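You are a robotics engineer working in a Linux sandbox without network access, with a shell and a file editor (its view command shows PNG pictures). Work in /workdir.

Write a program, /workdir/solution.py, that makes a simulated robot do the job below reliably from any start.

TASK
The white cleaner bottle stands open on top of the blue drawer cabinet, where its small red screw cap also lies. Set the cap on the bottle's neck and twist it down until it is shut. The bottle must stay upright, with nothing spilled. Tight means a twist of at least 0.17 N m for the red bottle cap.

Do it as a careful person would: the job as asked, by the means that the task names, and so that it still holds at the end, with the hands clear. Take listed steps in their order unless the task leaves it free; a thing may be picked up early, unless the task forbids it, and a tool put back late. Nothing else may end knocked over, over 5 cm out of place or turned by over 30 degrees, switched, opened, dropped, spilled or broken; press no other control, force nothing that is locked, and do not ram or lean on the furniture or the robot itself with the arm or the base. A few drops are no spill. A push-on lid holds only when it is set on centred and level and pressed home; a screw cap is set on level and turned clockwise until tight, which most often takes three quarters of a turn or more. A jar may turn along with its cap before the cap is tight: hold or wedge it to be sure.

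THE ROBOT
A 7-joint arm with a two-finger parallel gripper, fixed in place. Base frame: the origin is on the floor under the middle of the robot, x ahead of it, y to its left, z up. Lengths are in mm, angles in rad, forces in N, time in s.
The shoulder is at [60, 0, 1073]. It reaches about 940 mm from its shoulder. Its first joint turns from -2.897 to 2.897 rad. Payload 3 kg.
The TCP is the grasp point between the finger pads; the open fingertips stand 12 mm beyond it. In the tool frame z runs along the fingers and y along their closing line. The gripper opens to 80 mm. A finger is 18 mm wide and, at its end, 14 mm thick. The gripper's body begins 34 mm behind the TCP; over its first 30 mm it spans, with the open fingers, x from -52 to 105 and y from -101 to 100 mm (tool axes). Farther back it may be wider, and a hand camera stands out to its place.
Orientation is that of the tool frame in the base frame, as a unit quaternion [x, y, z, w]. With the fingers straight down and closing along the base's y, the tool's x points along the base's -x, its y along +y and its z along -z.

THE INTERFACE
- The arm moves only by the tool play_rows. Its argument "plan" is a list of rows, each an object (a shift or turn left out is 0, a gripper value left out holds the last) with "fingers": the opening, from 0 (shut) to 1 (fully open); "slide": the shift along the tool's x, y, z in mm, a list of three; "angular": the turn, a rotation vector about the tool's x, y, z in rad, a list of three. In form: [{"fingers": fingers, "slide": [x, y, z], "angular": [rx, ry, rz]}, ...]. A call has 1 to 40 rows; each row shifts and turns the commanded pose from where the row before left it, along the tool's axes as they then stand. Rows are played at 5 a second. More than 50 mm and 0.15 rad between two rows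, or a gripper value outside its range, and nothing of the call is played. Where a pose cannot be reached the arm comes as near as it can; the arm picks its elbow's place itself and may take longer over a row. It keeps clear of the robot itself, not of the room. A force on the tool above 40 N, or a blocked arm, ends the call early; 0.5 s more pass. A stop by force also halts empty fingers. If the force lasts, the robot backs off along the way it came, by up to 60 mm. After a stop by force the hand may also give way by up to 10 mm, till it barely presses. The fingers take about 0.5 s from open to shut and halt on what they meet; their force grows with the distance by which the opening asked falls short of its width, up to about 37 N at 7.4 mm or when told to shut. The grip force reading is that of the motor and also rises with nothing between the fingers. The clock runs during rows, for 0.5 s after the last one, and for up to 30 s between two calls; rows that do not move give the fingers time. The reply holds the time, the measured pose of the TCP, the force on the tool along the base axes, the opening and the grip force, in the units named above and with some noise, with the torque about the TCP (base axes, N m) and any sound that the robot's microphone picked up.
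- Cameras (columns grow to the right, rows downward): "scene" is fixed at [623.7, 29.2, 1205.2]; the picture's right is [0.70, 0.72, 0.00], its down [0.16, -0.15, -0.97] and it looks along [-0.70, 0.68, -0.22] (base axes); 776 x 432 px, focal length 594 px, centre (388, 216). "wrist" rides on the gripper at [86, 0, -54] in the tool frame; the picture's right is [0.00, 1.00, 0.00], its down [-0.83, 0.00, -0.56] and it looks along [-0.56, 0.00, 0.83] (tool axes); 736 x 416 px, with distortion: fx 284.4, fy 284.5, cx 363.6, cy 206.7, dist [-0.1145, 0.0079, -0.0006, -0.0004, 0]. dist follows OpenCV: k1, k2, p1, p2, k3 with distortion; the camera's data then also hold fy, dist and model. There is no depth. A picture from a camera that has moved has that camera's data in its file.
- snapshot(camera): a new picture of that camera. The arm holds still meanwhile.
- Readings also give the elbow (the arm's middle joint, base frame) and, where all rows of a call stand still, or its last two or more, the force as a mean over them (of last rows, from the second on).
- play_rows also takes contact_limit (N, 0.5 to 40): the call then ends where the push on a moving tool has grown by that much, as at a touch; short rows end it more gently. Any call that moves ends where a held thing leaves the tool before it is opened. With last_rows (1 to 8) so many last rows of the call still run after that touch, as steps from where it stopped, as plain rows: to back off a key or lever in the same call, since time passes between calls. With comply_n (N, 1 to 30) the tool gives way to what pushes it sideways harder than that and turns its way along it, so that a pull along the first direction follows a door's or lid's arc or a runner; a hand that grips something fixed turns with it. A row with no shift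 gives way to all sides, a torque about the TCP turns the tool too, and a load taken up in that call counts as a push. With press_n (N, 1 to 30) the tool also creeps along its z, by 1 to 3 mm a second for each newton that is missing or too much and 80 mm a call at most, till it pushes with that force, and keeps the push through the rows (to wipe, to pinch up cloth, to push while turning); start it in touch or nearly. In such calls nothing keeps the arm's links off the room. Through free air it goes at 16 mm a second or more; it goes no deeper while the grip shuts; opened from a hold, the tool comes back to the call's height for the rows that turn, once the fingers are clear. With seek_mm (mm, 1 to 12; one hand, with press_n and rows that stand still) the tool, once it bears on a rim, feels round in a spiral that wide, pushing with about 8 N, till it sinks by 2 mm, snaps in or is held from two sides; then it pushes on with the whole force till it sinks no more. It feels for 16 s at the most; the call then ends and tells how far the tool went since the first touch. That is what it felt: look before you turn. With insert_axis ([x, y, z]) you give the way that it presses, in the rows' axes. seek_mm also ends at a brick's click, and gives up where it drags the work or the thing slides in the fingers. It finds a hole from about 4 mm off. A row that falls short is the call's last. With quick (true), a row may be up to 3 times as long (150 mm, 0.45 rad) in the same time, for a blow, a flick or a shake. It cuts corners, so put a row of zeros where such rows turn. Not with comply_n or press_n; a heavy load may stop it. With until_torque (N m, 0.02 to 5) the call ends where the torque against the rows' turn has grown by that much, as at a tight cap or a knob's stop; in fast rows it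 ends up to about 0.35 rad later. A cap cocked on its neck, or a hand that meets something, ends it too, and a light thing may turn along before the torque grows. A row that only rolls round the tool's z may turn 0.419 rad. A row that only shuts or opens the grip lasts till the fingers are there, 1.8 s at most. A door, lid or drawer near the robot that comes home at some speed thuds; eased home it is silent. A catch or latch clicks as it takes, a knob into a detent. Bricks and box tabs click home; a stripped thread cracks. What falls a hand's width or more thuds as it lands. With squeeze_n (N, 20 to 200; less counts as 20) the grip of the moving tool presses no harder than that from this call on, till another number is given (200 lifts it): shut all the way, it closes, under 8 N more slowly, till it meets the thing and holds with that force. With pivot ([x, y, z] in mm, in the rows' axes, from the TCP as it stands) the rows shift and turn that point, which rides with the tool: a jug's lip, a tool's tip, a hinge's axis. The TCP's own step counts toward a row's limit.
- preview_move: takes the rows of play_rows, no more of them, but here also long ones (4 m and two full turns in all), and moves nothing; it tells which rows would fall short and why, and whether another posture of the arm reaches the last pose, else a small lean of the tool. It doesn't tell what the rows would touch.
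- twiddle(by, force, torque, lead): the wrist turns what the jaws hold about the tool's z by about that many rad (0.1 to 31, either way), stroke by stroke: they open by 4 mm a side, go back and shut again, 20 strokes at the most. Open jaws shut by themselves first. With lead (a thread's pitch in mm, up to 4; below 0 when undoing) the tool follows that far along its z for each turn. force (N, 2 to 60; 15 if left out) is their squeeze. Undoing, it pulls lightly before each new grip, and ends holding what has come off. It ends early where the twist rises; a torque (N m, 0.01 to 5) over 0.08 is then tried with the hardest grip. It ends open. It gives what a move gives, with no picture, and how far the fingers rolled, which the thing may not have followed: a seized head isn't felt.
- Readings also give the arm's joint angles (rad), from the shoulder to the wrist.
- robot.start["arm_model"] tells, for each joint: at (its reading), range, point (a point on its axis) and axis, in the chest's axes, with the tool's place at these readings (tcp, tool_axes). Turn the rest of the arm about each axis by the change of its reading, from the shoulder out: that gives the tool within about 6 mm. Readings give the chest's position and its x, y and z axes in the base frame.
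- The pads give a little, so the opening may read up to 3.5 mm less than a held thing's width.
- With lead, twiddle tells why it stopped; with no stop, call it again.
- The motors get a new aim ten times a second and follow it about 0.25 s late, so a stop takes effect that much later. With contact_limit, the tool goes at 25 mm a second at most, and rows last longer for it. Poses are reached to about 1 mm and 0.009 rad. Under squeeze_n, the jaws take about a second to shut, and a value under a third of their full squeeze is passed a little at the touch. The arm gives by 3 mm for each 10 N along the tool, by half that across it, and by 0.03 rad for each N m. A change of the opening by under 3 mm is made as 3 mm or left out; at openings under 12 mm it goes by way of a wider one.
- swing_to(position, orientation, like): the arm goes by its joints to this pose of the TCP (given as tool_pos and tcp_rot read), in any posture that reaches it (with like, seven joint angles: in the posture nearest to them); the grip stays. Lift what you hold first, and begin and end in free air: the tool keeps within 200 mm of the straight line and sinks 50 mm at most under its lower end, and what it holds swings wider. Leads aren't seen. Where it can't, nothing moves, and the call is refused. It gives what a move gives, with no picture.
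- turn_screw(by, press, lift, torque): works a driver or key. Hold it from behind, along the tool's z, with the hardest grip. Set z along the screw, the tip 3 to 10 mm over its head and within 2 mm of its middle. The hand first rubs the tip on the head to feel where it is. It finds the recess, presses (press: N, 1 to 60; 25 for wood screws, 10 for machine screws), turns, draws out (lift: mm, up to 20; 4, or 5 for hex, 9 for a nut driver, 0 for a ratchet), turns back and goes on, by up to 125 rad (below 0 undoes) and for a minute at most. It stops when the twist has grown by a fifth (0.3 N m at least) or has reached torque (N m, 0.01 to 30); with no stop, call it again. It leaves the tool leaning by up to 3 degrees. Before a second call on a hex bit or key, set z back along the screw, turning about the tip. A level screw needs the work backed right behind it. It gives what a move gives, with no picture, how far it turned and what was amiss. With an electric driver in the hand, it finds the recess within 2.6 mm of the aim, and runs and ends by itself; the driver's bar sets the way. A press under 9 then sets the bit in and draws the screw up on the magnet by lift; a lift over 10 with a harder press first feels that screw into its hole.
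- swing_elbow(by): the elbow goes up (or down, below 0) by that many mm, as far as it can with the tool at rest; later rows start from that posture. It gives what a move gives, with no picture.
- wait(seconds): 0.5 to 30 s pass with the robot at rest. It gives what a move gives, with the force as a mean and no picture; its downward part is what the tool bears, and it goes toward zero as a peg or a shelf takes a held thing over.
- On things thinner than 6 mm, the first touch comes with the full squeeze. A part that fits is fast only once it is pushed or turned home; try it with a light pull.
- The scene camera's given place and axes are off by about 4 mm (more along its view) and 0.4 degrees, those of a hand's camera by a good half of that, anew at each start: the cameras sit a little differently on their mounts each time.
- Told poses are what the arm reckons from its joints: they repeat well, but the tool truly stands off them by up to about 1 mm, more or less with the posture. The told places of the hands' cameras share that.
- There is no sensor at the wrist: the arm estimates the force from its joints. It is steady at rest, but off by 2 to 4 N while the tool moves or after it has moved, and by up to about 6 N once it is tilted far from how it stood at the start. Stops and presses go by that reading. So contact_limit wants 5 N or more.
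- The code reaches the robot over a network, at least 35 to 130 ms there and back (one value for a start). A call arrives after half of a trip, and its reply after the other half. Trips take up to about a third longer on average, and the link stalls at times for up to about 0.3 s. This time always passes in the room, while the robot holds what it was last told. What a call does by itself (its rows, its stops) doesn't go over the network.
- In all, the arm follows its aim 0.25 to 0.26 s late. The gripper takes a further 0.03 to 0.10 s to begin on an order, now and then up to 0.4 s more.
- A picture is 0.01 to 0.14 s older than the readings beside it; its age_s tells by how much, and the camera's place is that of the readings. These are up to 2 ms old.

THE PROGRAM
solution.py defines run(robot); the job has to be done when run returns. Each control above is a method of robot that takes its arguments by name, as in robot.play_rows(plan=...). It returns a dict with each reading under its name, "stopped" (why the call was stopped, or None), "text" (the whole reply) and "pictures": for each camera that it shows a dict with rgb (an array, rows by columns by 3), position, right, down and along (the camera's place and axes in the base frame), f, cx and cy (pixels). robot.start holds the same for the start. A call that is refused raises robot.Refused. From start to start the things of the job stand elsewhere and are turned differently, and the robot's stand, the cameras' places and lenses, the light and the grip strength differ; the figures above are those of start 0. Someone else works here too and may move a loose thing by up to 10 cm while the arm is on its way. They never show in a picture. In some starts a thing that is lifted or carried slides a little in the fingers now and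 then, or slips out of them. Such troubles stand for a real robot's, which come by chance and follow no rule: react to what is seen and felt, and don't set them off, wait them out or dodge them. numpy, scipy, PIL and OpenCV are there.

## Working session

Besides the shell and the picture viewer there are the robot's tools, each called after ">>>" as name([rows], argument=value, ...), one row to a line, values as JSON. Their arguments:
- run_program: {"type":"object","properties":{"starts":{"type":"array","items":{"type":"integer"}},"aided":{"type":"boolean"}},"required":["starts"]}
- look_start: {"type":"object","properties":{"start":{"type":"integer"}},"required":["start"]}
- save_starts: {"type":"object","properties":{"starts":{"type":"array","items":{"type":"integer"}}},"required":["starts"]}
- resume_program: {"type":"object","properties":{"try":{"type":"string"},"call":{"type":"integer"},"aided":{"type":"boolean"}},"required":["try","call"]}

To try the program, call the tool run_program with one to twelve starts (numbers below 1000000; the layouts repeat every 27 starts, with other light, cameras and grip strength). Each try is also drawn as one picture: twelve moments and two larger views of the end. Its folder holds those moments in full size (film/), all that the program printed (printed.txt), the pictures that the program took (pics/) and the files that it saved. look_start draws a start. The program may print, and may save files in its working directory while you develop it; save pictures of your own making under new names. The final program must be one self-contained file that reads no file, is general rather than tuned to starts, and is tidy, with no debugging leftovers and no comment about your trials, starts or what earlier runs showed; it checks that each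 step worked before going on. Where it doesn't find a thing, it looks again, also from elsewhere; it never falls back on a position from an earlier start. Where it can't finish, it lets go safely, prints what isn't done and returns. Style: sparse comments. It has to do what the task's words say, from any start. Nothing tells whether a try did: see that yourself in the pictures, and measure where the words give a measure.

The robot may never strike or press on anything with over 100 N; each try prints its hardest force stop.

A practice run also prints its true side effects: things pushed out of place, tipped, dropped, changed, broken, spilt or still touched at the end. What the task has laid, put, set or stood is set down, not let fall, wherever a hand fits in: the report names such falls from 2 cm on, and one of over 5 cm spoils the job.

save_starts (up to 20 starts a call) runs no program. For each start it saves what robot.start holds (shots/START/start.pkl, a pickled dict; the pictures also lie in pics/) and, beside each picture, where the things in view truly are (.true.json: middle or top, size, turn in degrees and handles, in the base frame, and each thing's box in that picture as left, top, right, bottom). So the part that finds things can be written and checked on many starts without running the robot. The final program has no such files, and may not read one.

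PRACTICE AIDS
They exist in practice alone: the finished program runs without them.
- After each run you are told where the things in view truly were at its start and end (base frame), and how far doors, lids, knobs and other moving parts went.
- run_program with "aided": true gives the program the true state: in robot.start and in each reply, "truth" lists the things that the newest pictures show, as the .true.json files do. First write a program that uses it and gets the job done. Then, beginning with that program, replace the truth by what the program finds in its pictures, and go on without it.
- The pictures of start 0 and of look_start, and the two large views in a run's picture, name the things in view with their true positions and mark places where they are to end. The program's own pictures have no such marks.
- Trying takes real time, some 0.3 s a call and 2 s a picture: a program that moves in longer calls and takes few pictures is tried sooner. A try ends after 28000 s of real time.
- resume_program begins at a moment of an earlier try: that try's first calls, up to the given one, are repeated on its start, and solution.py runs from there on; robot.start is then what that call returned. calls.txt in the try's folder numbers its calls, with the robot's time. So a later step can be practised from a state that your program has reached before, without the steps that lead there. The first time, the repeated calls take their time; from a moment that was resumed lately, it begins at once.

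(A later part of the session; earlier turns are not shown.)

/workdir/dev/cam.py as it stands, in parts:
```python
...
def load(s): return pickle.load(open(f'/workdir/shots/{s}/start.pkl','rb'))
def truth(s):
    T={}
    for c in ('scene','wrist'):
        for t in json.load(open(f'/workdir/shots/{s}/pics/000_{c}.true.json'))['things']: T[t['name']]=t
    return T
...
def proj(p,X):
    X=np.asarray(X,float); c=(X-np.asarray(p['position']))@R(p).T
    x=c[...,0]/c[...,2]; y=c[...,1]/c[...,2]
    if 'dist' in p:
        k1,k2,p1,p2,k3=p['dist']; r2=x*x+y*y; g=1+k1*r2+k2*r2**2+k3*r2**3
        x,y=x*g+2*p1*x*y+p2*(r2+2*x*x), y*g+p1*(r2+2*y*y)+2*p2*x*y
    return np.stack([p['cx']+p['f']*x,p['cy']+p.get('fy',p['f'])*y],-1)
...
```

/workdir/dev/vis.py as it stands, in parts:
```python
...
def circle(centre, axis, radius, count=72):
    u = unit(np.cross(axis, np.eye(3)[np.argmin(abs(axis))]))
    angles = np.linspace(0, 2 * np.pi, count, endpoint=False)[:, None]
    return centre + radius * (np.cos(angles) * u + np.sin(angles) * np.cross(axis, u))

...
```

View /workdir/dev/v.png

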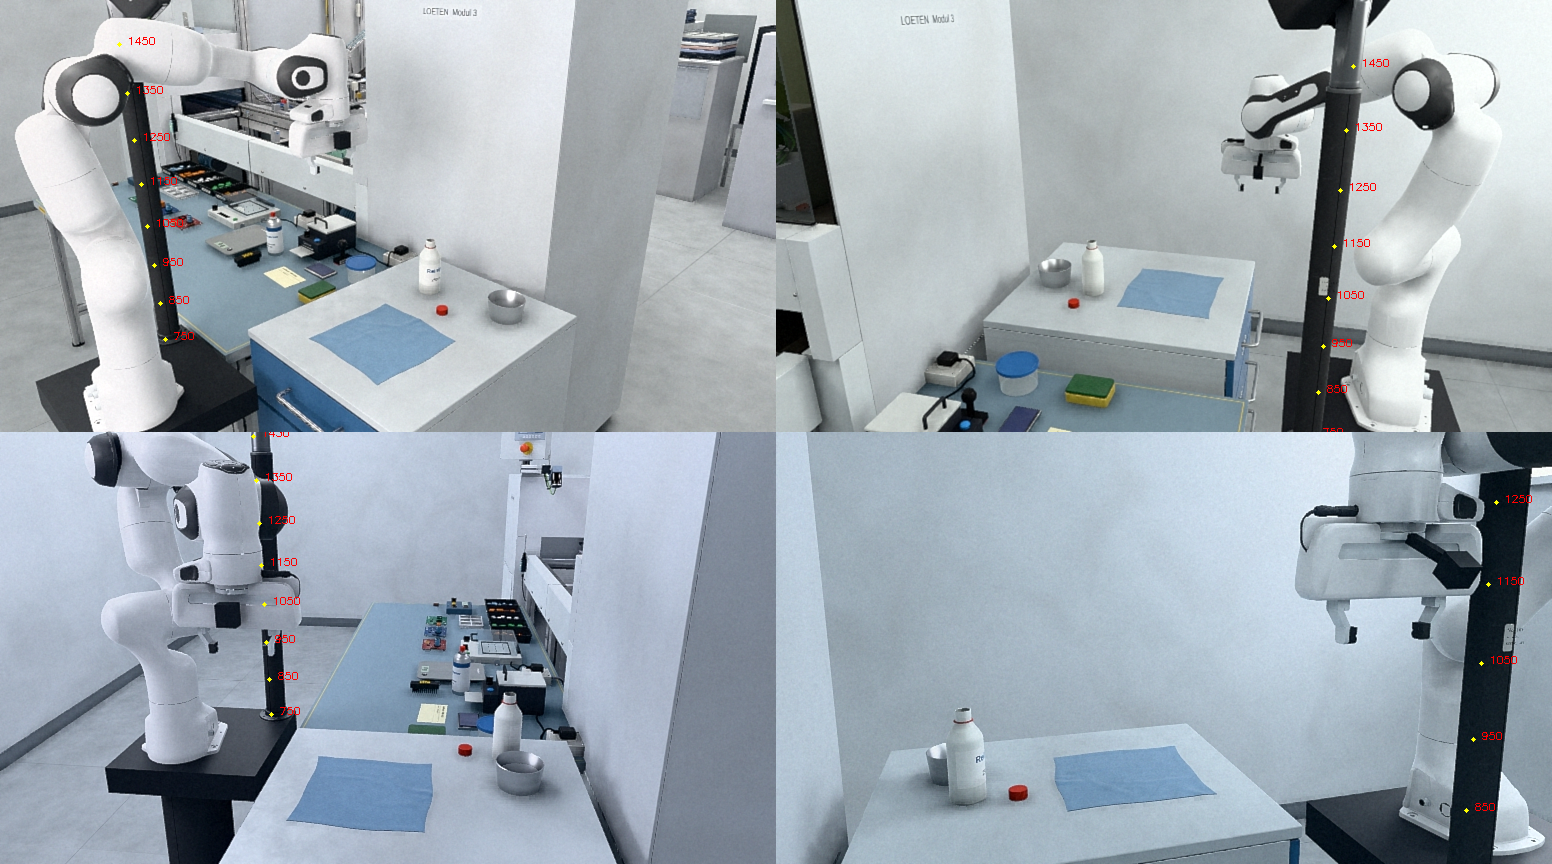

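```bash
cd /workdir; ls; ls dev runs; cat dev/lib.py; cat dev/vis.py; cat dev/cam.py
```

```text
dev
pics
runs
shots
solution.py
start0
dev:
cam.py
e1.py
e2.py
e3.py
e4.py
e5.py
e6.py
e7.py
e8.py
lib.py
s1.png
s2.png
s3.png
sheet.py
t1.py
top.py
v.png
vis.py

runs:
003_start0
004_start0
005_start0
006_start0
007_start0
008_start0
009_start0
010_start0
011_start12
011_start24
011_start4
011_start5
011_start6
011_start7
012_start6
013_start1
013_start26
013_start6
013_start7
import numpy as np, cv2, pickle
from scipy.spatial.transform import Rotation as Rot

def down(yaw, tilt=0.0):
    x = np.array([np.cos(yaw), np.sin(yaw), 0]); z = np.array([0, 0, -1.0])
    return np.column_stack([x, np.cross(z, x), z]) @ Rot.from_rotvec([0, tilt, 0]).as_matrix()

class Arm:
    def __init__(s, robot):
        s.robot = robot; s.r = robot.start; s.n = 0; s.log = []
    @property
    def p(s): return np.array(s.r['tool_pos'], float)
    @property
    def R(s): return Rot.from_quat(s.r['tcp_rot']).as_matrix()
    def show(s, tag, full=False):
        r = s.r
        e = Rot.from_matrix(s.R).as_euler('ZYX', degrees=True); e[2] = e[2] % 360 - 180; e = e.round(1).tolist()
        print(tag, 't', r['t'], 'p', r['tool_pos'], 'e', e, 'F', r['wrist_force'], 'T', r['wrist_torque'], 'gap', r['finger_gap'], r['finger_force'], 'q7', r['joint angles'][6], 'stop', (r['stopped'] or '')[:60])
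        extra = [l for l in r['text'].split('\n') if not l.startswith(('t:', 'tool_pos', 'tcp_rot', 'wrist_', 'finger_', 'joint', 'elbow', 'chest', 'mean force', 'stopped'))]
        if extra: print('    ', extra)
        if full: print(r['text'], list(r.keys()), list(r.get('pictures', {})))
    def play(s, plan, **kw):
        s.r = s.robot.play_rows(plan=plan, **kw); return s.r
    def rows(s, p, R, step=40, turn=0.13, fingers=None):
        p0, R0 = s.p, s.R
        rv = Rot.from_matrix(R0.T @ R).as_rotvec(); d = np.asarray(p) - p0
        n = int(max(1, np.ceil(np.linalg.norm(d) / step), np.ceil(np.linalg.norm(rv) / turn)))
        out = []
        for i in range(n):
            Ri = R0 @ Rot.from_rotvec(rv * i / n).as_matrix()
            row = {'slide': (Ri.T @ d / n).tolist(), 'angular': (rv / n).tolist()}
            if fingers is not None: row['fingers'] = fingers
            out.append(row)
        return out
    def go(s, p, R, step=40, turn=0.13, fingers=None, **kw):
        rows = s.rows(p, R, step, turn, fingers)
        for i in range(0, len(rows), 40): s.play(rows[i:i + 40], **kw)
        return s.r
    def snap(s, cam='wrist', tag=''):
        r = s.robot.snapshot(camera=cam)
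        s.log.append((tag, cam, r['pictures'][cam], s.p, s.R, r.get('truth')))
        pickle.dump(s.log, open('log.pkl', 'wb'))
        return r
import cv2
import numpy as np
from scipy import ndimage
from scipy.optimize import least_squares
from scipy.spatial.transform import Rotation

UP = np.array([0.0, 0.0, 1.0])

def unit(v):
    return v / np.linalg.norm(v, axis=-1, keepdims=True)

def turn(vector):
    return Rotation.from_rotvec(vector).as_matrix()

class View:
    def __init__(self, picture, mount=None):
        self.rgb = np.asarray(picture["rgb"], np.float32)
        self.focal = np.array([picture["f"], picture.get("fy", picture["f"])], float)
        self.middle = np.array([picture["cx"], picture["cy"]], float)
        self.dist = np.asarray(picture.get("dist", np.zeros(5)), float)
        self.told_place = np.asarray(picture["position"], float)
        axes = np.column_stack([picture["right"], picture["down"], picture["along"]])
        self.told_axes = Rotation.from_matrix(axes).as_matrix()
        self.mount = np.zeros(6) if mount is None else mount
        pixels = self.rgb[::4, ::4].reshape(-1, 3)
        bright = pixels[pixels.min(1) >= np.percentile(pixels.min(1), 65)]
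        self.rgb *= 200.0 / np.median(bright, 0)
        self.grey = self.rgb.mean(2)
        self.red = self.rgb[..., 0] - self.rgb[..., 1:].mean(2)

    def pose(self, mount=None):
        mount = self.mount if mount is None else mount
        return self.told_place + self.told_axes @ mount[:3], self.told_axes @ turn(mount[3:])

    def warp(self, xy):
        k1, k2, p1, p2, k3 = self.dist
        x, y = xy[..., 0], xy[..., 1]
        r2 = x * x + y * y
        gain = 1 + r2 * (k1 + r2 * (k2 + r2 * k3))
        return np.stack([x * gain + 2 * p1 * x * y + p2 * (r2 + 2 * x * x),
                         y * gain + p1 * (r2 + 2 * y * y) + 2 * p2 * x * y], -1)

    def project(self, points):
        place, axes = self.pose()
        local = (points - place) @ axes
        xy = local[..., :2] / np.maximum(local[..., 2:], 1e-3)
        pixels = self.middle + self.focal * self.warp(xy)
        pixels[np.linalg.norm(xy, axis=-1) > 1.9] = -1000.0
        return pixels

    def rays(self, pixels):
        seen = (pixels - self.middle) / self.focal
        xy = seen.copy()
        for _ in range(25):
            xy += seen - self.warp(xy)
        return np.concatenate([xy, np.ones_like(xy[..., :1])], -1)

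    def sample(self, image, pixels, fill=np.nan):
        return ndimage.map_coordinates(image, [pixels[..., 1], pixels[..., 0]], order=1, cval=fill)

def circle(centre, axis, radius, count=72):
    u = unit(np.cross(axis, np.eye(3)[np.argmin(abs(axis))]))
    angles = np.linspace(0, 2 * np.pi, count, endpoint=False)[:, None]
    return centre + radius * (np.cos(angles) * u + np.sin(angles) * np.cross(axis, u))

def outline(view, centre, axis, size, count=60):
    radius, height = size
    rims = np.vstack([circle(centre + s * height / 2 * axis, axis, radius) for s in (-1, 1)])
    hull = cv2.convexHull(view.project(rims).astype(np.float32))[:, 0].astype(float)
    hull = np.vstack([hull, hull[:1]])
    length = np.r_[0, np.cumsum(np.linalg.norm(np.diff(hull, axis=0), axis=1))]
    at = np.linspace(0, length[-1], count, endpoint=False)
    points = np.column_stack([np.interp(at, length, hull[:, i]) for i in (0, 1)])
    along = np.roll(points, -1, 0) - np.roll(points, 1, 0) + 1e-9
    normals = unit(np.column_stack([along[:, 1], -along[:, 0]]))
    return points, normals * np.sign(np.sum(normals * (points - points.mean(0))))

def red_edges(view, points, normals, reach):
    steps = np.arange(-reach - 2, reach + 2.01, 0.25)
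    profile = view.sample(view.red, points[:, None] + steps[:, None] * normals[:, None])
    fall = -ndimage.gaussian_filter1d(np.nan_to_num(profile), 3.0, axis=1, order=1) * 4
    fall[:, :8] = fall[:, -8:] = 0
    peak = fall.argmax(1)
    strength = fall.max(1)
    weight = np.clip(fall - 0.5 * strength[:, None], 0, None) * (abs(np.arange(len(steps)) - peak[:, None]) <= 8)
    shift = (weight * steps).sum(1) / (weight.sum(1) + 1e-9)
    good = (strength > 5) & np.isfinite(profile).all(1) & (abs(steps[peak]) < reach)
    found = points + shift[:, None] * normals
    tangent = np.column_stack([-normals[:, 1], normals[:, 0]])
    planes = unit(np.cross(view.rays(found + tangent), view.rays(found)))
    planes *= np.sign(np.sum(planes * view.rays(found + 3 * normals), 1))[:, None]
    return planes, good, found

def misfit(view, planes, centre, axis, size, mount=None):
    place, axes = view.pose(mount)
    normals = planes @ axes.T
    lean = normals @ axis
    return normals @ (centre - place) + size[0] * np.sqrt(1 - np.minimum(lean ** 2, 1)) + size[1] / 2 * abs(lean)

TOP = 800.0
def on_level(view, pixels, height):
    place, axes = view.pose()
    rays = view.rays(pixels) @ axes.T
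    return place + rays * ((height - place[2]) / np.minimum(rays[..., 2:], -1e-3))

def red_blobs(view):
    red = cv2.GaussianBlur(view.red, (0, 0), 0.7)
    labels, count = ndimage.label((red > 14) & (view.rgb[..., 1] - view.rgb[..., 2] < 0.5 * red + 8), np.ones((3, 3)))
    for index, box in enumerate(ndimage.find_objects(labels), 1):
        part = np.where(labels[box] == index, red[box], 0)
        rows, columns = np.nonzero(part > max(14, 0.3 * part.max()))
        if len(rows) >= 8 and part.max() > 22:
            yield np.column_stack([columns + box[1].start, rows + box[0].start]).astype(float), part.max()

def cap_candidates(view):
    found = []
    for pixels, peak in red_blobs(view):
        centre = on_level(view, pixels.mean(0), TOP + 8)
        if np.linalg.norm(centre[:2] - [60, 0]) > 1000 or peak < 45:
            continue
        expected = cv2.contourArea(outline(view, centre, UP, (15, 16))[0].astype(np.float32))
        solid = len(pixels) / (cv2.contourArea(cv2.convexHull(pixels.astype(np.float32))) + 1)
        found.append((abs(np.log(len(pixels) / (1.15 * expected + 1))) + max(0, 0.95 - solid) * 2, centre, peak))
    return sorted(found, key=lambda item: item[0])
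import pickle, json, numpy as np, cv2
def load(s): return pickle.load(open(f'/workdir/shots/{s}/start.pkl','rb'))
def truth(s):
    T={}
    for c in ('scene','wrist'):
        for t in json.load(open(f'/workdir/shots/{s}/pics/000_{c}.true.json'))['things']: T[t['name']]=t
    return T
def R(p): return np.array([p['right'],p['down'],p['along']],float)
def proj(p,X):
    X=np.asarray(X,float); c=(X-np.asarray(p['position']))@R(p).T
    x=c[...,0]/c[...,2]; y=c[...,1]/c[...,2]
    if 'dist' in p:
        k1,k2,p1,p2,k3=p['dist']; r2=x*x+y*y; g=1+k1*r2+k2*r2**2+k3*r2**3
        x,y=x*g+2*p1*x*y+p2*(r2+2*x*x), y*g+p1*(r2+2*y*y)+2*p2*x*y
    return np.stack([p['cx']+p['f']*x,p['cy']+p.get('fy',p['f'])*y],-1)
def ray(p,uv):
    uv=np.asarray(uv,float); xd=(uv[...,0]-p['cx'])/p['f']; yd=(uv[...,1]-p['cy'])/p.get('fy',p['f'])
    x,y=xd.copy(),yd.copy()
    if 'dist' in p:
        k1,k2,p1,p2,k3=p['dist']
        for _ in range(30):
            r2=x*x+y*y; g=1+k1*r2+k2*r2**2+k3*r2**3
            x,y=(xd-2*p1*x*y-p2*(r2+2*x*x))/g,(yd-p1*(r2+2*y*y)-2*p2*x*y)/g
    return np.stack([x,y,np.ones_like(x)],-1)@R(p)
def onz(p,uv,z):
    d=ray(p,uv); o=np.asarray(p['position']); return o+d*((z-o[2])/d[...,2])[...,None]
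```

```bash
cd /workdir; cat dev/e7.py; cat dev/t1.py; cat dev/top.py; nproc; python -c "import cv2,scipy,numpy;print(cv2.__version__,scipy.__version__,numpy.__version__)"
```

```text
import pickle
def run(robot):
    a = Arm(robot)
    def q(tag): print(tag, a.r['t'], a.r['tool_pos'], a.r['joint angles'], a.r['elbow'], [l[:120] for l in a.r['text'].split('\n') if 'reach' in l or 'elbow ' in l])
    c = sorted([(e + (1 if k < 90 else 0), p) for v in robot.start['pictures'].values() for e, p, k in cap_candidates(View(v))], key=lambda i: i[0])[0][1]
    az = np.arctan2(c[1], c[0] - 60)
    p = np.array([60 + 400 * np.cos(az), 400 * np.sin(az), 1200])
    try:
        a.r = robot.swing_to(position=p.tolist(), orientation=Rot.from_matrix(down(az + np.pi - 0.7)).as_quat().tolist(), like=[az, -0.5, 0, 2.2, 0, 1.4, 0.7]); q('swing')
    except robot.Refused as e: print('refused', e)
    for w in (0.7, 0, -0.7):
        a.go(p, down(az + np.pi - w)); q('look'); a.snap(tag='over')
    a.snap('scene', 'over')
    a.go([60 + 700 * np.cos(az), 700 * np.sin(az), 1020], a.R); q('out')
    a.r = robot.swing_elbow(by=200); q('elbow')
    a.go(p, a.R); q('in')
    a.r = robot.swing_elbow(by=200); q('elbow')
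import sys,pickle; sys.path.insert(0,'/workdir/dev')
from vis import *
L=pickle.load(open('/workdir/runs/003_start0/log.pkl','rb'))
obs=[];ims=[]
for tag,cam,p,pos,R,_ in L:
    if cam!='wrist': continue
    v=View(p)
    if tag in('cap900','cap840','cap814'): kind='cap'; c=np.array([261,670,808.]); size=(15,16)
    elif tag in ('over1010','over975','over968'): kind='ring'; c=np.array([71,594,931.]); size=(15,2)
    else: continue
    for it,reach in enumerate((9,4,3)):
        pts,nr=outline(v,c,UP,size)
        pl,good,found=red_edges(v,pts,nr,reach)
        if kind=='ring':
            d=unit(v.project(c-10*UP)-v.project(c)); good&=nr@d>-0.1
        r=least_squares(lambda x:misfit(v,pl[good],x,UP,size),c,loss='soft_l1',f_scale=0.2); c=r.x
    print(tag,c.round(2),good.sum(),np.std(r.fun).round(3), np.linalg.norm(c-v.pose()[0]).round())
    obs.append((kind,v,pl[good]))
    im=cv2.resize(p['rgb'][:,:,::-1],None,fx=4,fy=4,interpolation=cv2.INTER_CUBIC)
    for q in found[good]: cv2.circle(im,tuple(((q+.5)*4-.5).round().astype(int).tolist()),1,(0,255,0),-1)
    u=((v.project(c)+.5)*4).astype(int); ims.append(im[u[1]-200:u[1]+200,u[0]-200:u[0]+200])
cv2.imwrite('/workdir/dev/v.png',np.vstack([np.hstack(ims[:3]),np.hstack(ims[3:])]))
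def f(x):
    m=x[:6]; out=[m[:3]/2.5*0.1,m[3:]/0.005*0.1]
    for kind,v,pl in obs:
        if kind=='cap': out.append(misfit(v,pl,np.r_[x[6:8],808],UP,(x[12],16),m))
        else: out.append(misfit(v,pl,x[8:11],UP,(x[11],2),m))
    return np.concatenate(out)
r=least_squares(f,np.r_[np.zeros(6),261,670,71,594,931,15,15],loss='soft_l1',f_scale=0.2); print(r.x.round(3),np.std(r.fun))
import sys; sys.path.insert(0,'/workdir/dev')
from cam import *
def topview(p,z=800,x0=-300,x1=800,y0=0,y1=1100,res=2):
    xs,ys=np.meshgrid(np.arange(x0,x1,res),np.arange(y1,y0,-res))
    X=np.stack([xs,ys,np.full(xs.shape,z)],-1).astype(float)
    c=(X-p['position'])@R(p).T
    uv=proj(p,X).astype(np.float32); bad=(c[...,2]<1)|(np.hypot(c[...,0],c[...,1])>2.0*c[...,2]); uv[bad]=-5
    im=cv2.remap(np.ascontiguousarray(p['rgb'][:,:,::-1]),uv[...,0],uv[...,1],cv2.INTER_LINEAR)
    for x in range(x0,x1,100):
        cv2.line(im,((x-x0)//res,0),((x-x0)//res,8),(0,255,255),1); cv2.putText(im,str(x),((x-x0)//res-12,20),0,0.35,(0,0,255),1)
    for y in range(y0,y1,100):
        cv2.line(im,(0,(y1-y)//res),(8,(y1-y)//res),(0,255,255),1); cv2.putText(im,str(y),(10,(y1-y)//res+4),0,0.35,(0,0,255),1)
    return im
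if __name__=='__main__':
    ims=[topview(load(s)['pictures'][c]) for s,c in [(0,'wrist'),(13,'wrist'),(13,'scene'),(12,'wrist'),(24,'wrist'),(24,'scene')]]
    cv2.imwrite('/workdir/dev/v.png',np.vstack([np.hstack(ims[:3]),np.hstack(ims[3:])]))
2
4.12.0 1.16.1 2.3.5
```

```bash
cd /workdir; cat dev/e8.py; for d in runs/013_start6 runs/013_start7 runs/013_start26 runs/012_start6; do echo $d; cut -c1-260 $d/printed.txt | head -30; done; python - <<'E'
import sys; sys.path.insert(0,'dev')
from cam import *
s=load(6)
print(s.keys())
print(s['arm_model'])
for i in range(40):
    s=load(i); T=truth(i)
    print(i, np.round(s['tool_pos']), s['joint angles'], np.round(s['elbow']), [ (n[:8],np.round(t.get('middle',t.get('top')))[:2].tolist()) for n,t in T.items() if 'bottle' in n])
E
```

```text
def run(robot):
    a = Arm(robot); print(robot.start['text'])
    for d in ([30,0,0],[-30,0,0],[0,30,0],[0,-30,0],[0,0,30],[0,0,-30],[3,0,0],[-3,0,0],[0,3,0],[0,0,0]):
        print(d, robot.preview_move(plan=a.rows(a.p + d, a.R))['text'][:300])
    r = robot.preview_move(plan=a.rows([100, 380, 1200], a.R)); print({k: v for k, v in r.items() if k != 'pictures'})
    try:
        a.r = robot.swing_to(position=[100, 380, 1200], orientation=[0, 1, 0, 0]); a.show('swing'); print(a.r['joint angles'], a.r['elbow'])
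    except robot.Refused as e: print('refused', e)
runs/013_start6
refused it found no way there; nothing moved
look 2.4 [-67.6, 371.0, 1153.1] [0.349, -1.328, 0.906, 2.278, 0.93, 1.874, 0.71] [-238.9, -39.0, 1199.2] ["out of reach, approached as far as the arm can: row 3 (row 3: the arm would meet the robot's body; short by 12.0 mm and "]
look 3.3 [-67.8, 370.8, 1153.2] [0.349, -1.328, 0.908, 2.278, 0.929, 1.873, 0.714] [-239.1, -40.0, 1197.9] ["out of reach, approached as far as the arm can: row 1 (row 1: the arm would meet the robot's body; short by 16.0 mm and "]
look 5.1 [-57.2, 373.5, 1156.2] [-0.017, -1.695, 0.782, 2.224, 1.126, 2.258, 0.333] [-260.1, 64.0, 1091.9] ["out of reach, approached as far as the arm can: row 2 (row 2: the arm would meet the robot's body; short by 9.0 mm and 0"]
out 6.1 [-57.2, 373.5, 1156.2] [-0.017, -1.695, 0.782, 2.224, 1.126, 2.258, 0.335] [-260.1, 64.0, 1091.9] ["out of reach, approached as far as the arm can: row 1 (row 1: the arm would meet the robot's body; short by 39.0 mm and "]
elbow 7.0 [-57.2, 373.5, 1156.2] [-0.017, -1.695, 0.782, 2.224, 1.126, 2.258, 0.335] [-260.1, 64.0, 1091.9] ['out of reach, approached as far as the arm can: row 1']
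in 7.8 [-57.2, 373.5, 1156.2] [-0.017, -1.695, 0.782, 2.224, 1.126, 2.258, 0.335] [-260.1, 64.0, 1091.9] ["out of reach, approached as far as the arm can: row 1 (row 1: the arm would meet the robot's body; short by 37.0 mm and "]
elbow 8.7 [-57.2, 373.5, 1156.2] [-0.017, -1.695, 0.782, 2.224, 1.126, 2.258, 0.335] [-260.1, 64.0, 1091.9] ['out of reach, approached as far as the arm can: row 1']
runs/013_start7
refused it found no way there; nothing moved
look 2.6 [-69.5, 361.9, 1179.9] [0.527, -1.129, 0.853, 2.262, 0.771, 1.756, 0.962] [-197.9, -78.1, 1257.0] ["out of reach, approached as far as the arm can: row 4 (row 4: the arm would meet the robot's body; short by 17.0 mm and "]
look 3.4 [-70.0, 361.8, 1180.0] [0.529, -1.131, 0.853, 2.26, 0.77, 1.754, 0.963] [-197.9, -79.1, 1256.9] ["out of reach, approached as far as the arm can: row 1 (row 1: the arm would meet the robot's body; short by 28.0 mm and "]
look 4.2 [-70.0, 361.9, 1180.0] [0.529, -1.129, 0.853, 2.26, 0.77, 1.754, 0.963] [-197.9, -79.1, 1256.9] ["out of reach, approached as far as the arm can: row 1 (row 1: the arm would meet the robot's body; short by 18.0 mm and "]
out 6.5 [18.7, 438.3, 1139.5] [-0.243, -1.648, 0.876, 2.143, 1.22, 2.189, 0.475] [-234.1, 138.1, 1101.1] ["out of reach, approached as far as the arm can: row 4 (row 4: the arm would meet the robot's body; short by 27.0 mm and "]
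elbow 7.4 [18.6, 438.3, 1139.7] [-0.243, -1.649, 0.874, 2.143, 1.22, 2.187, 0.475] [-235.0, 137.9, 1101.0] ['out of reach, approached as far as the arm can: row 1']
in 8.1 [18.6, 438.3, 1139.8] [-0.243, -1.649, 0.874, 2.143, 1.22, 2.187, 0.475] [-235.0, 137.9, 1101.0] ["out of reach, approached as far as the arm can: row 1 (row 1: the arm would meet the robot's body; short by 37.0 mm and "]
elbow 9.0 [18.6, 438.3, 1139.8] [-0.243, -1.649, 0.874, 2.143, 1.22, 2.187, 0.475] [-235.0, 137.9, 1101.0] ['out of reach, approached as far as the arm can: row 1']
runs/013_start26
refused it found no way there; nothing moved
look 2.6 [-66.0, 370.0, 1150.2] [0.288, -1.401, 0.897, 2.279, 0.976, 1.943, 0.688] [-249.2, -24.1, 1177.1] ["out of reach, approached as far as the arm can: row 4 (row 4: the arm would meet the robot's body; short by 10.0 mm and "]
look 3.4 [-66.5, 370.0, 1150.1] [0.288, -1.403, 0.897, 2.278, 0.976, 1.943, 0.691] [-248.9, -23.9, 1176.0] ["out of reach, approached as far as the arm can: row 1 (row 1: the arm would meet the robot's body; short by 23.0 mm and "]
look 4.2 [-66.5, 370.0, 1150.2] [0.288, -1.403, 0.897, 2.278, 0.976, 1.943, 0.691] [-248.9, -23.9, 1176.0] ["out of reach, approached as far as the arm can: row 1 (row 1: the arm would meet the robot's body; short by 15.0 mm and "]
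out 6.2 [17.4, 475.2, 1107.9] [-0.192, -1.538, 1.025, 2.108, 1.239, 2.023, 0.468] [-235.0, 129.1, 1125.8] ["out of reach, approached as far as the arm can: row 4 (row 4: the arm would meet the robot's body; short by 15.0 mm and "]
elbow 7.0 [17.8, 475.3, 1107.8] [-0.19, -1.539, 1.025, 2.112, 1.241, 2.019, 0.469] [-236.0, 129.1, 1126.1] ['out of reach, approached as far as the arm can: row 1']
in 7.8 [19.8, 474.0, 1109.2] [-0.192, -1.536, 1.021, 2.112, 1.236, 2.021, 0.464] [-235.0, 128.9, 1126.9] ["out of reach, approached as far as the arm can: row 1 (row 1: the arm would meet the robot's body; short by 31.0 mm and "]
elbow 8.6 [19.7, 474.0, 1109.1] [-0.192, -1.538, 1.021, 2.112, 1.236, 2.021, 0.464] [-235.0, 128.9, 1126.9] ['out of reach, approached as far as the arm can: row 1']
runs/012_start6
t: 2.0
tool_pos: [-64.9, 364.8, 1154.0]
tcp_rot: [0.0, 1.0, -0.001, -0.002]
wrist_force: [0.0, 0.6, 0.0]
wrist_torque: [-0.16, -0.1, 0.02]
finger_gap: 80.0
finger_force: 0.0
joint angles: [0.492, -1.182, 0.895, 2.313, 0.826, 1.744, 1.115]
elbow: [-210.9, -72.0, 1241.2]
out of reach, approached as far as the arm can: row 3 (row 3: the arm would meet the robot's body; short by 9.0 mm and 0.0 rad)
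joints allow a turn about the tool's z of: [1.222, 0.0]
chest position: [0.1, -0.1, 1073.1]
chest axes: [[1.0, 0.0, -0.0001], [0.0, 1.0, -0.0001], [0.0001, 0.0001, 1.0]]
[30, 0, 0] would fall short: row 1 (row 1: the arm would meet the robot's body; short by 30.0 mm and 0.0 rad; another posture of the arm reaches the last pose)
[-30, 0, 0] every row is in reach
[0, 30, 0] every row is in reach
[0, -30, 0] every row is in reach
[0, 0, 30] every row is in reach
[0, 0, -30] every row is in reach
[3, 0, 0] every row is in reach
[-3, 0, 0] every row is in reach
[0, 3, 0] every row is in reach
[0, 0, 0] every row is in reach
{'stopped': None, 'text': "would fall short: row 1, 2, 3, 4, 5 (row 1: the arm would meet the robot's body; short by 34.0 mm and 0.0 rad; another posture of the arm reaches the last pose)", 'would fall short': "row 1, 2, 3, 4, 5 (row 1: the arm would meet the 
refused it found no way there; nothing moved
dict_keys(['stopped', 'text', 't', 'tool_pos', 'tcp_rot', 'wrist_force', 'wrist_torque', 'finger_gap', 'finger_force', 'joint angles', 'elbow', 'chest position', 'chest axes', 'pictures', 'arm_model'])
{'at': [0.99746, -0.78226, 0.90234, 2.34014, 0.59812, 1.3912, 1.6071], 'range': [[-2.86234, 2.86234], [-1.72788, 1.72788], [-2.86234, 2.86234], [0.10472, 3.03687], [-2.86234, 2.86234], [-0.57596, 3.12414], [-3.64774, 2.07694]], 'point': [[60.0, 0.0, 0.0], [60.0, 0.0, 0.0], [-60.8, -187.1, 224.1], [-95.5, -121.5, 260.2], [-156.3, 266.5, 258.3], [-156.3, 266.5, 258.3], [-159.6, 354.3, 151.2]], 'axis': [[0.0, 0.0, 1.0], [-0.8401, 0.5424, 0.0], [-0.3824, -0.5922, 0.7093], [-0.8226, -0.1314, -0.5532], [-0.0363, 0.9831, -0.1796], [-0.9993, -0.0367, 0.0009], [-0.0008, -0.001, -1.0]], 'slides': [False, False, False, False, False, False, False], 'tcp': [-159.7, 354.2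, 51.2], 'tool_axes': [[-1.0, -0.0004, 0.0008], [-0.0004, 1.0, -0.001], [-0.0008, -0.001, -1.0]]}AttributeError: 'NoneType' object has no attribute 'rint'

The above exception was the direct cause of the following exception:

Traceback (most recent call last):
  File "<stdin>", line 8, in <module>
TypeError: loop of ufunc does not support argument 0 of type NoneType which has no callable rint method
```

View /workdir/start0/pics/000_scene.png

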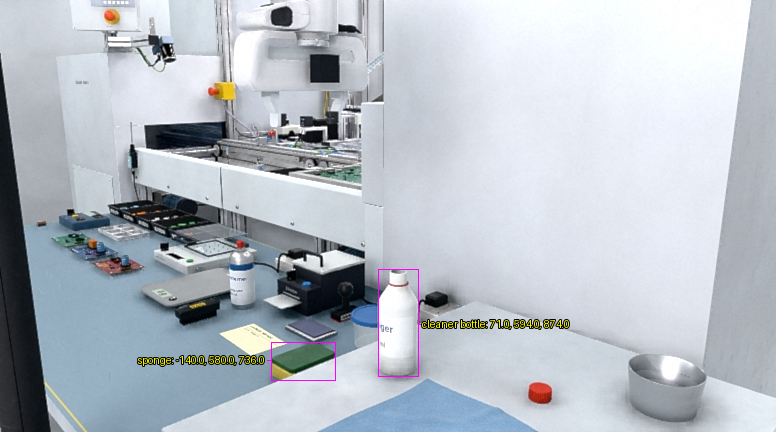

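```bash
cd /workdir; python - <<'E'
import sys; sys.path.insert(0,'dev')
from cam import *
for i in range(40):
    s=load(i); T=truth(i)
    def pos(t):
        for k in t:
            if k in('middle','top','middle_mm','top_mm'): return np.round(t[k][:2]).astype(int).tolist()
    if i==0: print(T)
    print(i, np.round(s['tool_pos']).astype(int).tolist(), np.round(s['joint angles'],2).tolist(), np.round(s['elbow']).astype(int).tolist(), np.round(s['pictures']['scene']['position']).astype(int).tolist())
ims=[load(i)['pictures']['scene']['rgb'][:,:,::-1] for i in (6,7,26,9)]
cv2.imwrite('dev/v.png',np.vstack([np.hstack(ims[:2]),np.hstack(ims[2:])]))
E
```

```text
{'cleaner bottle': {'name': 'cleaner bottle', 'centre': [71.0, 594.0, 874.0], 'size': [56.0, 56.0, 148.0], 'yaw': -27.0, 'tilt': 0, 'foot_top_z': [800.0, 948.0], 'box': [387, 148, 436, 226]}, 'sponge': {'name': 'sponge', 'centre': [-140.0, 580.0, 736.0], 'corners': [[-110.0, 625.0, 749.0], [-170.0, 625.0, 723.0], [-170.0, 535.0, 723.0], [-110.0, 535.0, 723.0]], 'top_z': 752.0, 'box': [366, -12, 438, 39]}}
0 [-41, 525, 1161] [0.52, -0.23, 1.14, 1.93, 0.22, 1.31, 1.6] [-10, 46, 1389] [624, 29, 1205]
1 [384, 341, 1152] [0.79, -0.28, 0.02, 2.17, 0.01, 1.25, 0.81] [53, -4, 1399] [-532, 365, 1167]
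2 [351, 329, 1079] [0.84, -0.33, 0.0, 2.4, 0.0, 1.07, 0.84] [43, -19, 1399] [-680, 1, 1320]
3 [389, 289, 1112] [0.72, -0.36, 0.0, 2.35, 0.0, 1.16, 0.72] [34, -23, 1398] [1272, 625, 1398]
4 [-17, 500, 1113] [0.45, -0.42, 1.14, 2.12, 0.4, 1.23, 1.42] [-59, 26, 1376] [466, -99, 1184]
5 [260, 283, 1141] [0.09, -0.89, 0.65, 2.48, 0.49, 1.45, 0.47] [-148, 31, 1323] [-517, 631, 1192]
6 [-160, 354, 1124] [1.0, -0.78, 0.9, 2.34, 0.6, 1.39, 1.61] [-96, -122, 1333] [478, 92, 1221]
7 [-211, 352, 1169] [1.19, -0.59, 0.83, 2.18, 0.43, 1.4, 1.85] [-45, -98, 1366] [517, -58, 1178]
8 [-60, 410, 1143] [1.32, -0.46, 0.46, 2.3, 0.21, 1.26, 1.67] [6, -63, 1389] [784, -204, 1348]
9 [-195, 361, 1081] [0.95, -0.75, 1.06, 2.35, 0.66, 1.29, 1.65] [-106, -108, 1332] [594, -2, 1189]
10 [83, 372, 1127] [1.29, -0.59, 0.19, 2.48, 0.11, 1.24, 1.41] [15, -101, 1380] [-447, 359, 1184]
11 [383, 347, 1116] [0.79, -0.26, 0.03, 2.23, 0.01, 1.16, 0.82] [58, 2, 1400] [733, 118, 1305]
12 [414, 227, 1160] [0.53, -0.44, 0.04, 2.29, 0.02, 1.29, 0.56] [6, -28, 1394] [354, 1150, 1176]
13 [119, 484, 1186] [1.27, -0.24, 0.16, 2.03, 0.04, 1.34, 1.42] [49, 9, 1399] [1141, -328, 1559]
14 [381, 368, 1096] [0.83, -0.2, 0.02, 2.23, 0.0, 1.11, 0.85] [72, 15, 1399] [806, 204, 1199]
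15 [41, 422, 1158] [1.09, -0.48, 0.44, 2.29, 0.21, 1.31, 1.43] [-9, -56, 1387] [1007, 1024, 1271]
16 [-67, 425, 1085] [1.31, -0.37, 0.51, 2.38, 0.2, 1.1, 1.7] [9, -36, 1394] [1129, 518, 1240]
17 [-42, 378, 1095] [1.34, -0.55, 0.44, 2.5, 0.25, 1.17, 1.62] [3, -92, 1381] [1101, 582, 1189]
18 [-67, 480, 1157] [1.1, -0.26, 0.66, 2.07, 0.17, 1.28, 1.7] [6, 7, 1395] [-558, 490, 1205]
19 [365, 320, 1088] [0.81, -0.33, 0.0, 2.38, 0.0, 1.09, 0.81] [43, -18, 1399] [-1125, 224, 1544]
20 [394, 275, 1142] [0.66, -0.39, 0.03, 2.3, 0.01, 1.24, 0.68] [23, -26, 1396] [-828, 318, 1376]
21 [24, 411, 1121] [1.12, -0.51, 0.47, 2.39, 0.24, 1.22, 1.45] [-13, -64, 1385] [700, 393, 1157]
22 [310, 449, 1118] [1.06, -0.13, 0.01, 2.1, 0.0, 1.18, 1.06] [79, 35, 1397] [854, 631, 1155]
23 [293, 471, 1080] [1.08, -0.07, 0.03, 2.13, 0.0, 1.08, 1.11] [86, 53, 1394] [-433, 639, 1136]
24 [393, 120, 1102] [0.32, -0.64, 0.02, 2.59, 0.01, 1.19, 0.33] [-56, -36, 1376] [-449, 408, 1200]
25 [232, 508, 1138] [1.23, -0.08, 0.02, 1.98, 0.0, 1.23, 1.24] [78, 55, 1394] [722, 281, 1146]
26 [-208, 354, 1115] [0.95, -0.79, 1.03, 2.28, 0.67, 1.39, 1.67] [-111, -116, 1326] [-733, 753, 1204]
27 [179, 425, 1164] [1.26, -0.37, 0.03, 2.22, 0.02, 1.29, 1.29] [46, -35, 1397] [753, 187, 1187]
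28 [-204, 376, 1174] [1.13, -0.54, 0.86, 2.13, 0.4, 1.4, 1.84] [-46, -78, 1372] [714, 485, 1161]
29 [352, 251, 1110] [0.81, -0.54, -0.09, 2.5, -0.05, 1.18, 0.75] [3, -71, 1387] [858, 183, 1176]
30 [248, 423, 1180] [1.12, -0.31, 0.03, 2.12, 0.01, 1.33, 1.14] [50, -15, 1399] [1064, 164, 1332]
31 [-49, 482, 1176] [0.91, -0.31, 0.78, 2.03, 0.23, 1.34, 1.61] [-11, 3, 1392] [-529, 495, 1186]
32 [378, 303, 1148] [0.74, -0.38, 0.02, 2.26, 0.01, 1.25, 0.76] [29, -25, 1397] [-403, 884, 1176]
33 [70, 442, 1091] [1.14, -0.36, 0.38, 2.37, 0.14, 1.11, 1.43] [16, -23, 1396] [-694, -22, 1318]
34 [-125, 455, 1092] [1.45, -0.21, 0.48, 2.22, 0.11, 1.11, 1.87] [23, 11, 1397] [582, 67, 1139]
35 [413, 367, 1158] [0.79, -0.17, 0.01, 2.03, 0.0, 1.27, 0.8] [80, 21, 1398] [909, 244, 1193]
36 [-145, 463, 1096] [1.45, -0.16, 0.51, 2.17, 0.09, 1.12, 1.92] [22, 24, 1397] [-534, 976, 1242]
37 [411, 270, 1097] [0.65, -0.34, 0.01, 2.36, 0.0, 1.12, 0.65] [39, -15, 1399] [832, 974, 1141]
38 [-2, 446, 1112] [0.84, -0.46, 0.76, 2.3, 0.34, 1.21, 1.43] [-41, -28, 1382] [955, 1153, 1298]
39 [527, 45, 1183] [0.07, -0.29, 0.02, 2.1, 0.01, 1.34, 0.09] [48, 1, 1399] [-340, 534, 1178]
```

View /workdir/dev/v.png

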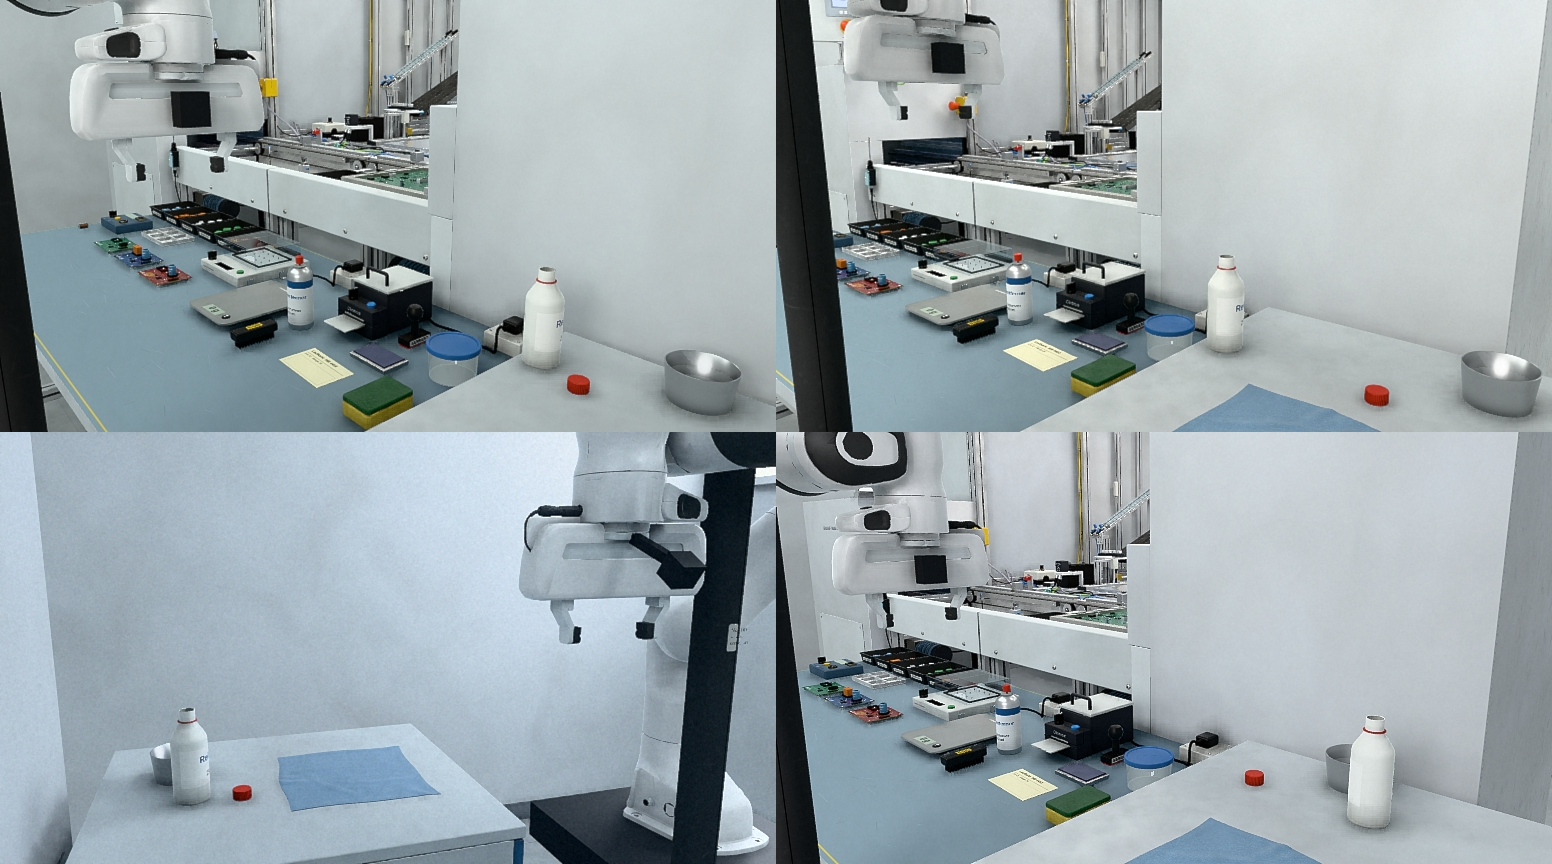

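```bash
cd /workdir; python - <<'E'
import sys; sys.path.insert(0,'dev')
from cam import *
ims=[]
for i in (19,2,20,33,38,15,36,32):
    p=load(i)['pictures']['scene']; im=np.ascontiguousarray(p['rgb'][:,:,::-1])
    for z in range(800,1700,100):
        u=proj(p,[-150,170,z]).astype(int); cv2.circle(im,tuple(u.tolist()),2,(0,0,255),-1); cv2.putText(im,str(z),(int(u[0])+5,int(u[1])),0,0.35,(0,0,255),1)
    cv2.putText(im,str(i),(5,20),0,0.6,(0,0,255),2)
    ims.append(im)
cv2.imwrite('dev/v.png',np.vstack([np.hstack(ims[i:i+2]) for i in range(0,8,2)]))
E
```

```text
(no output)
```

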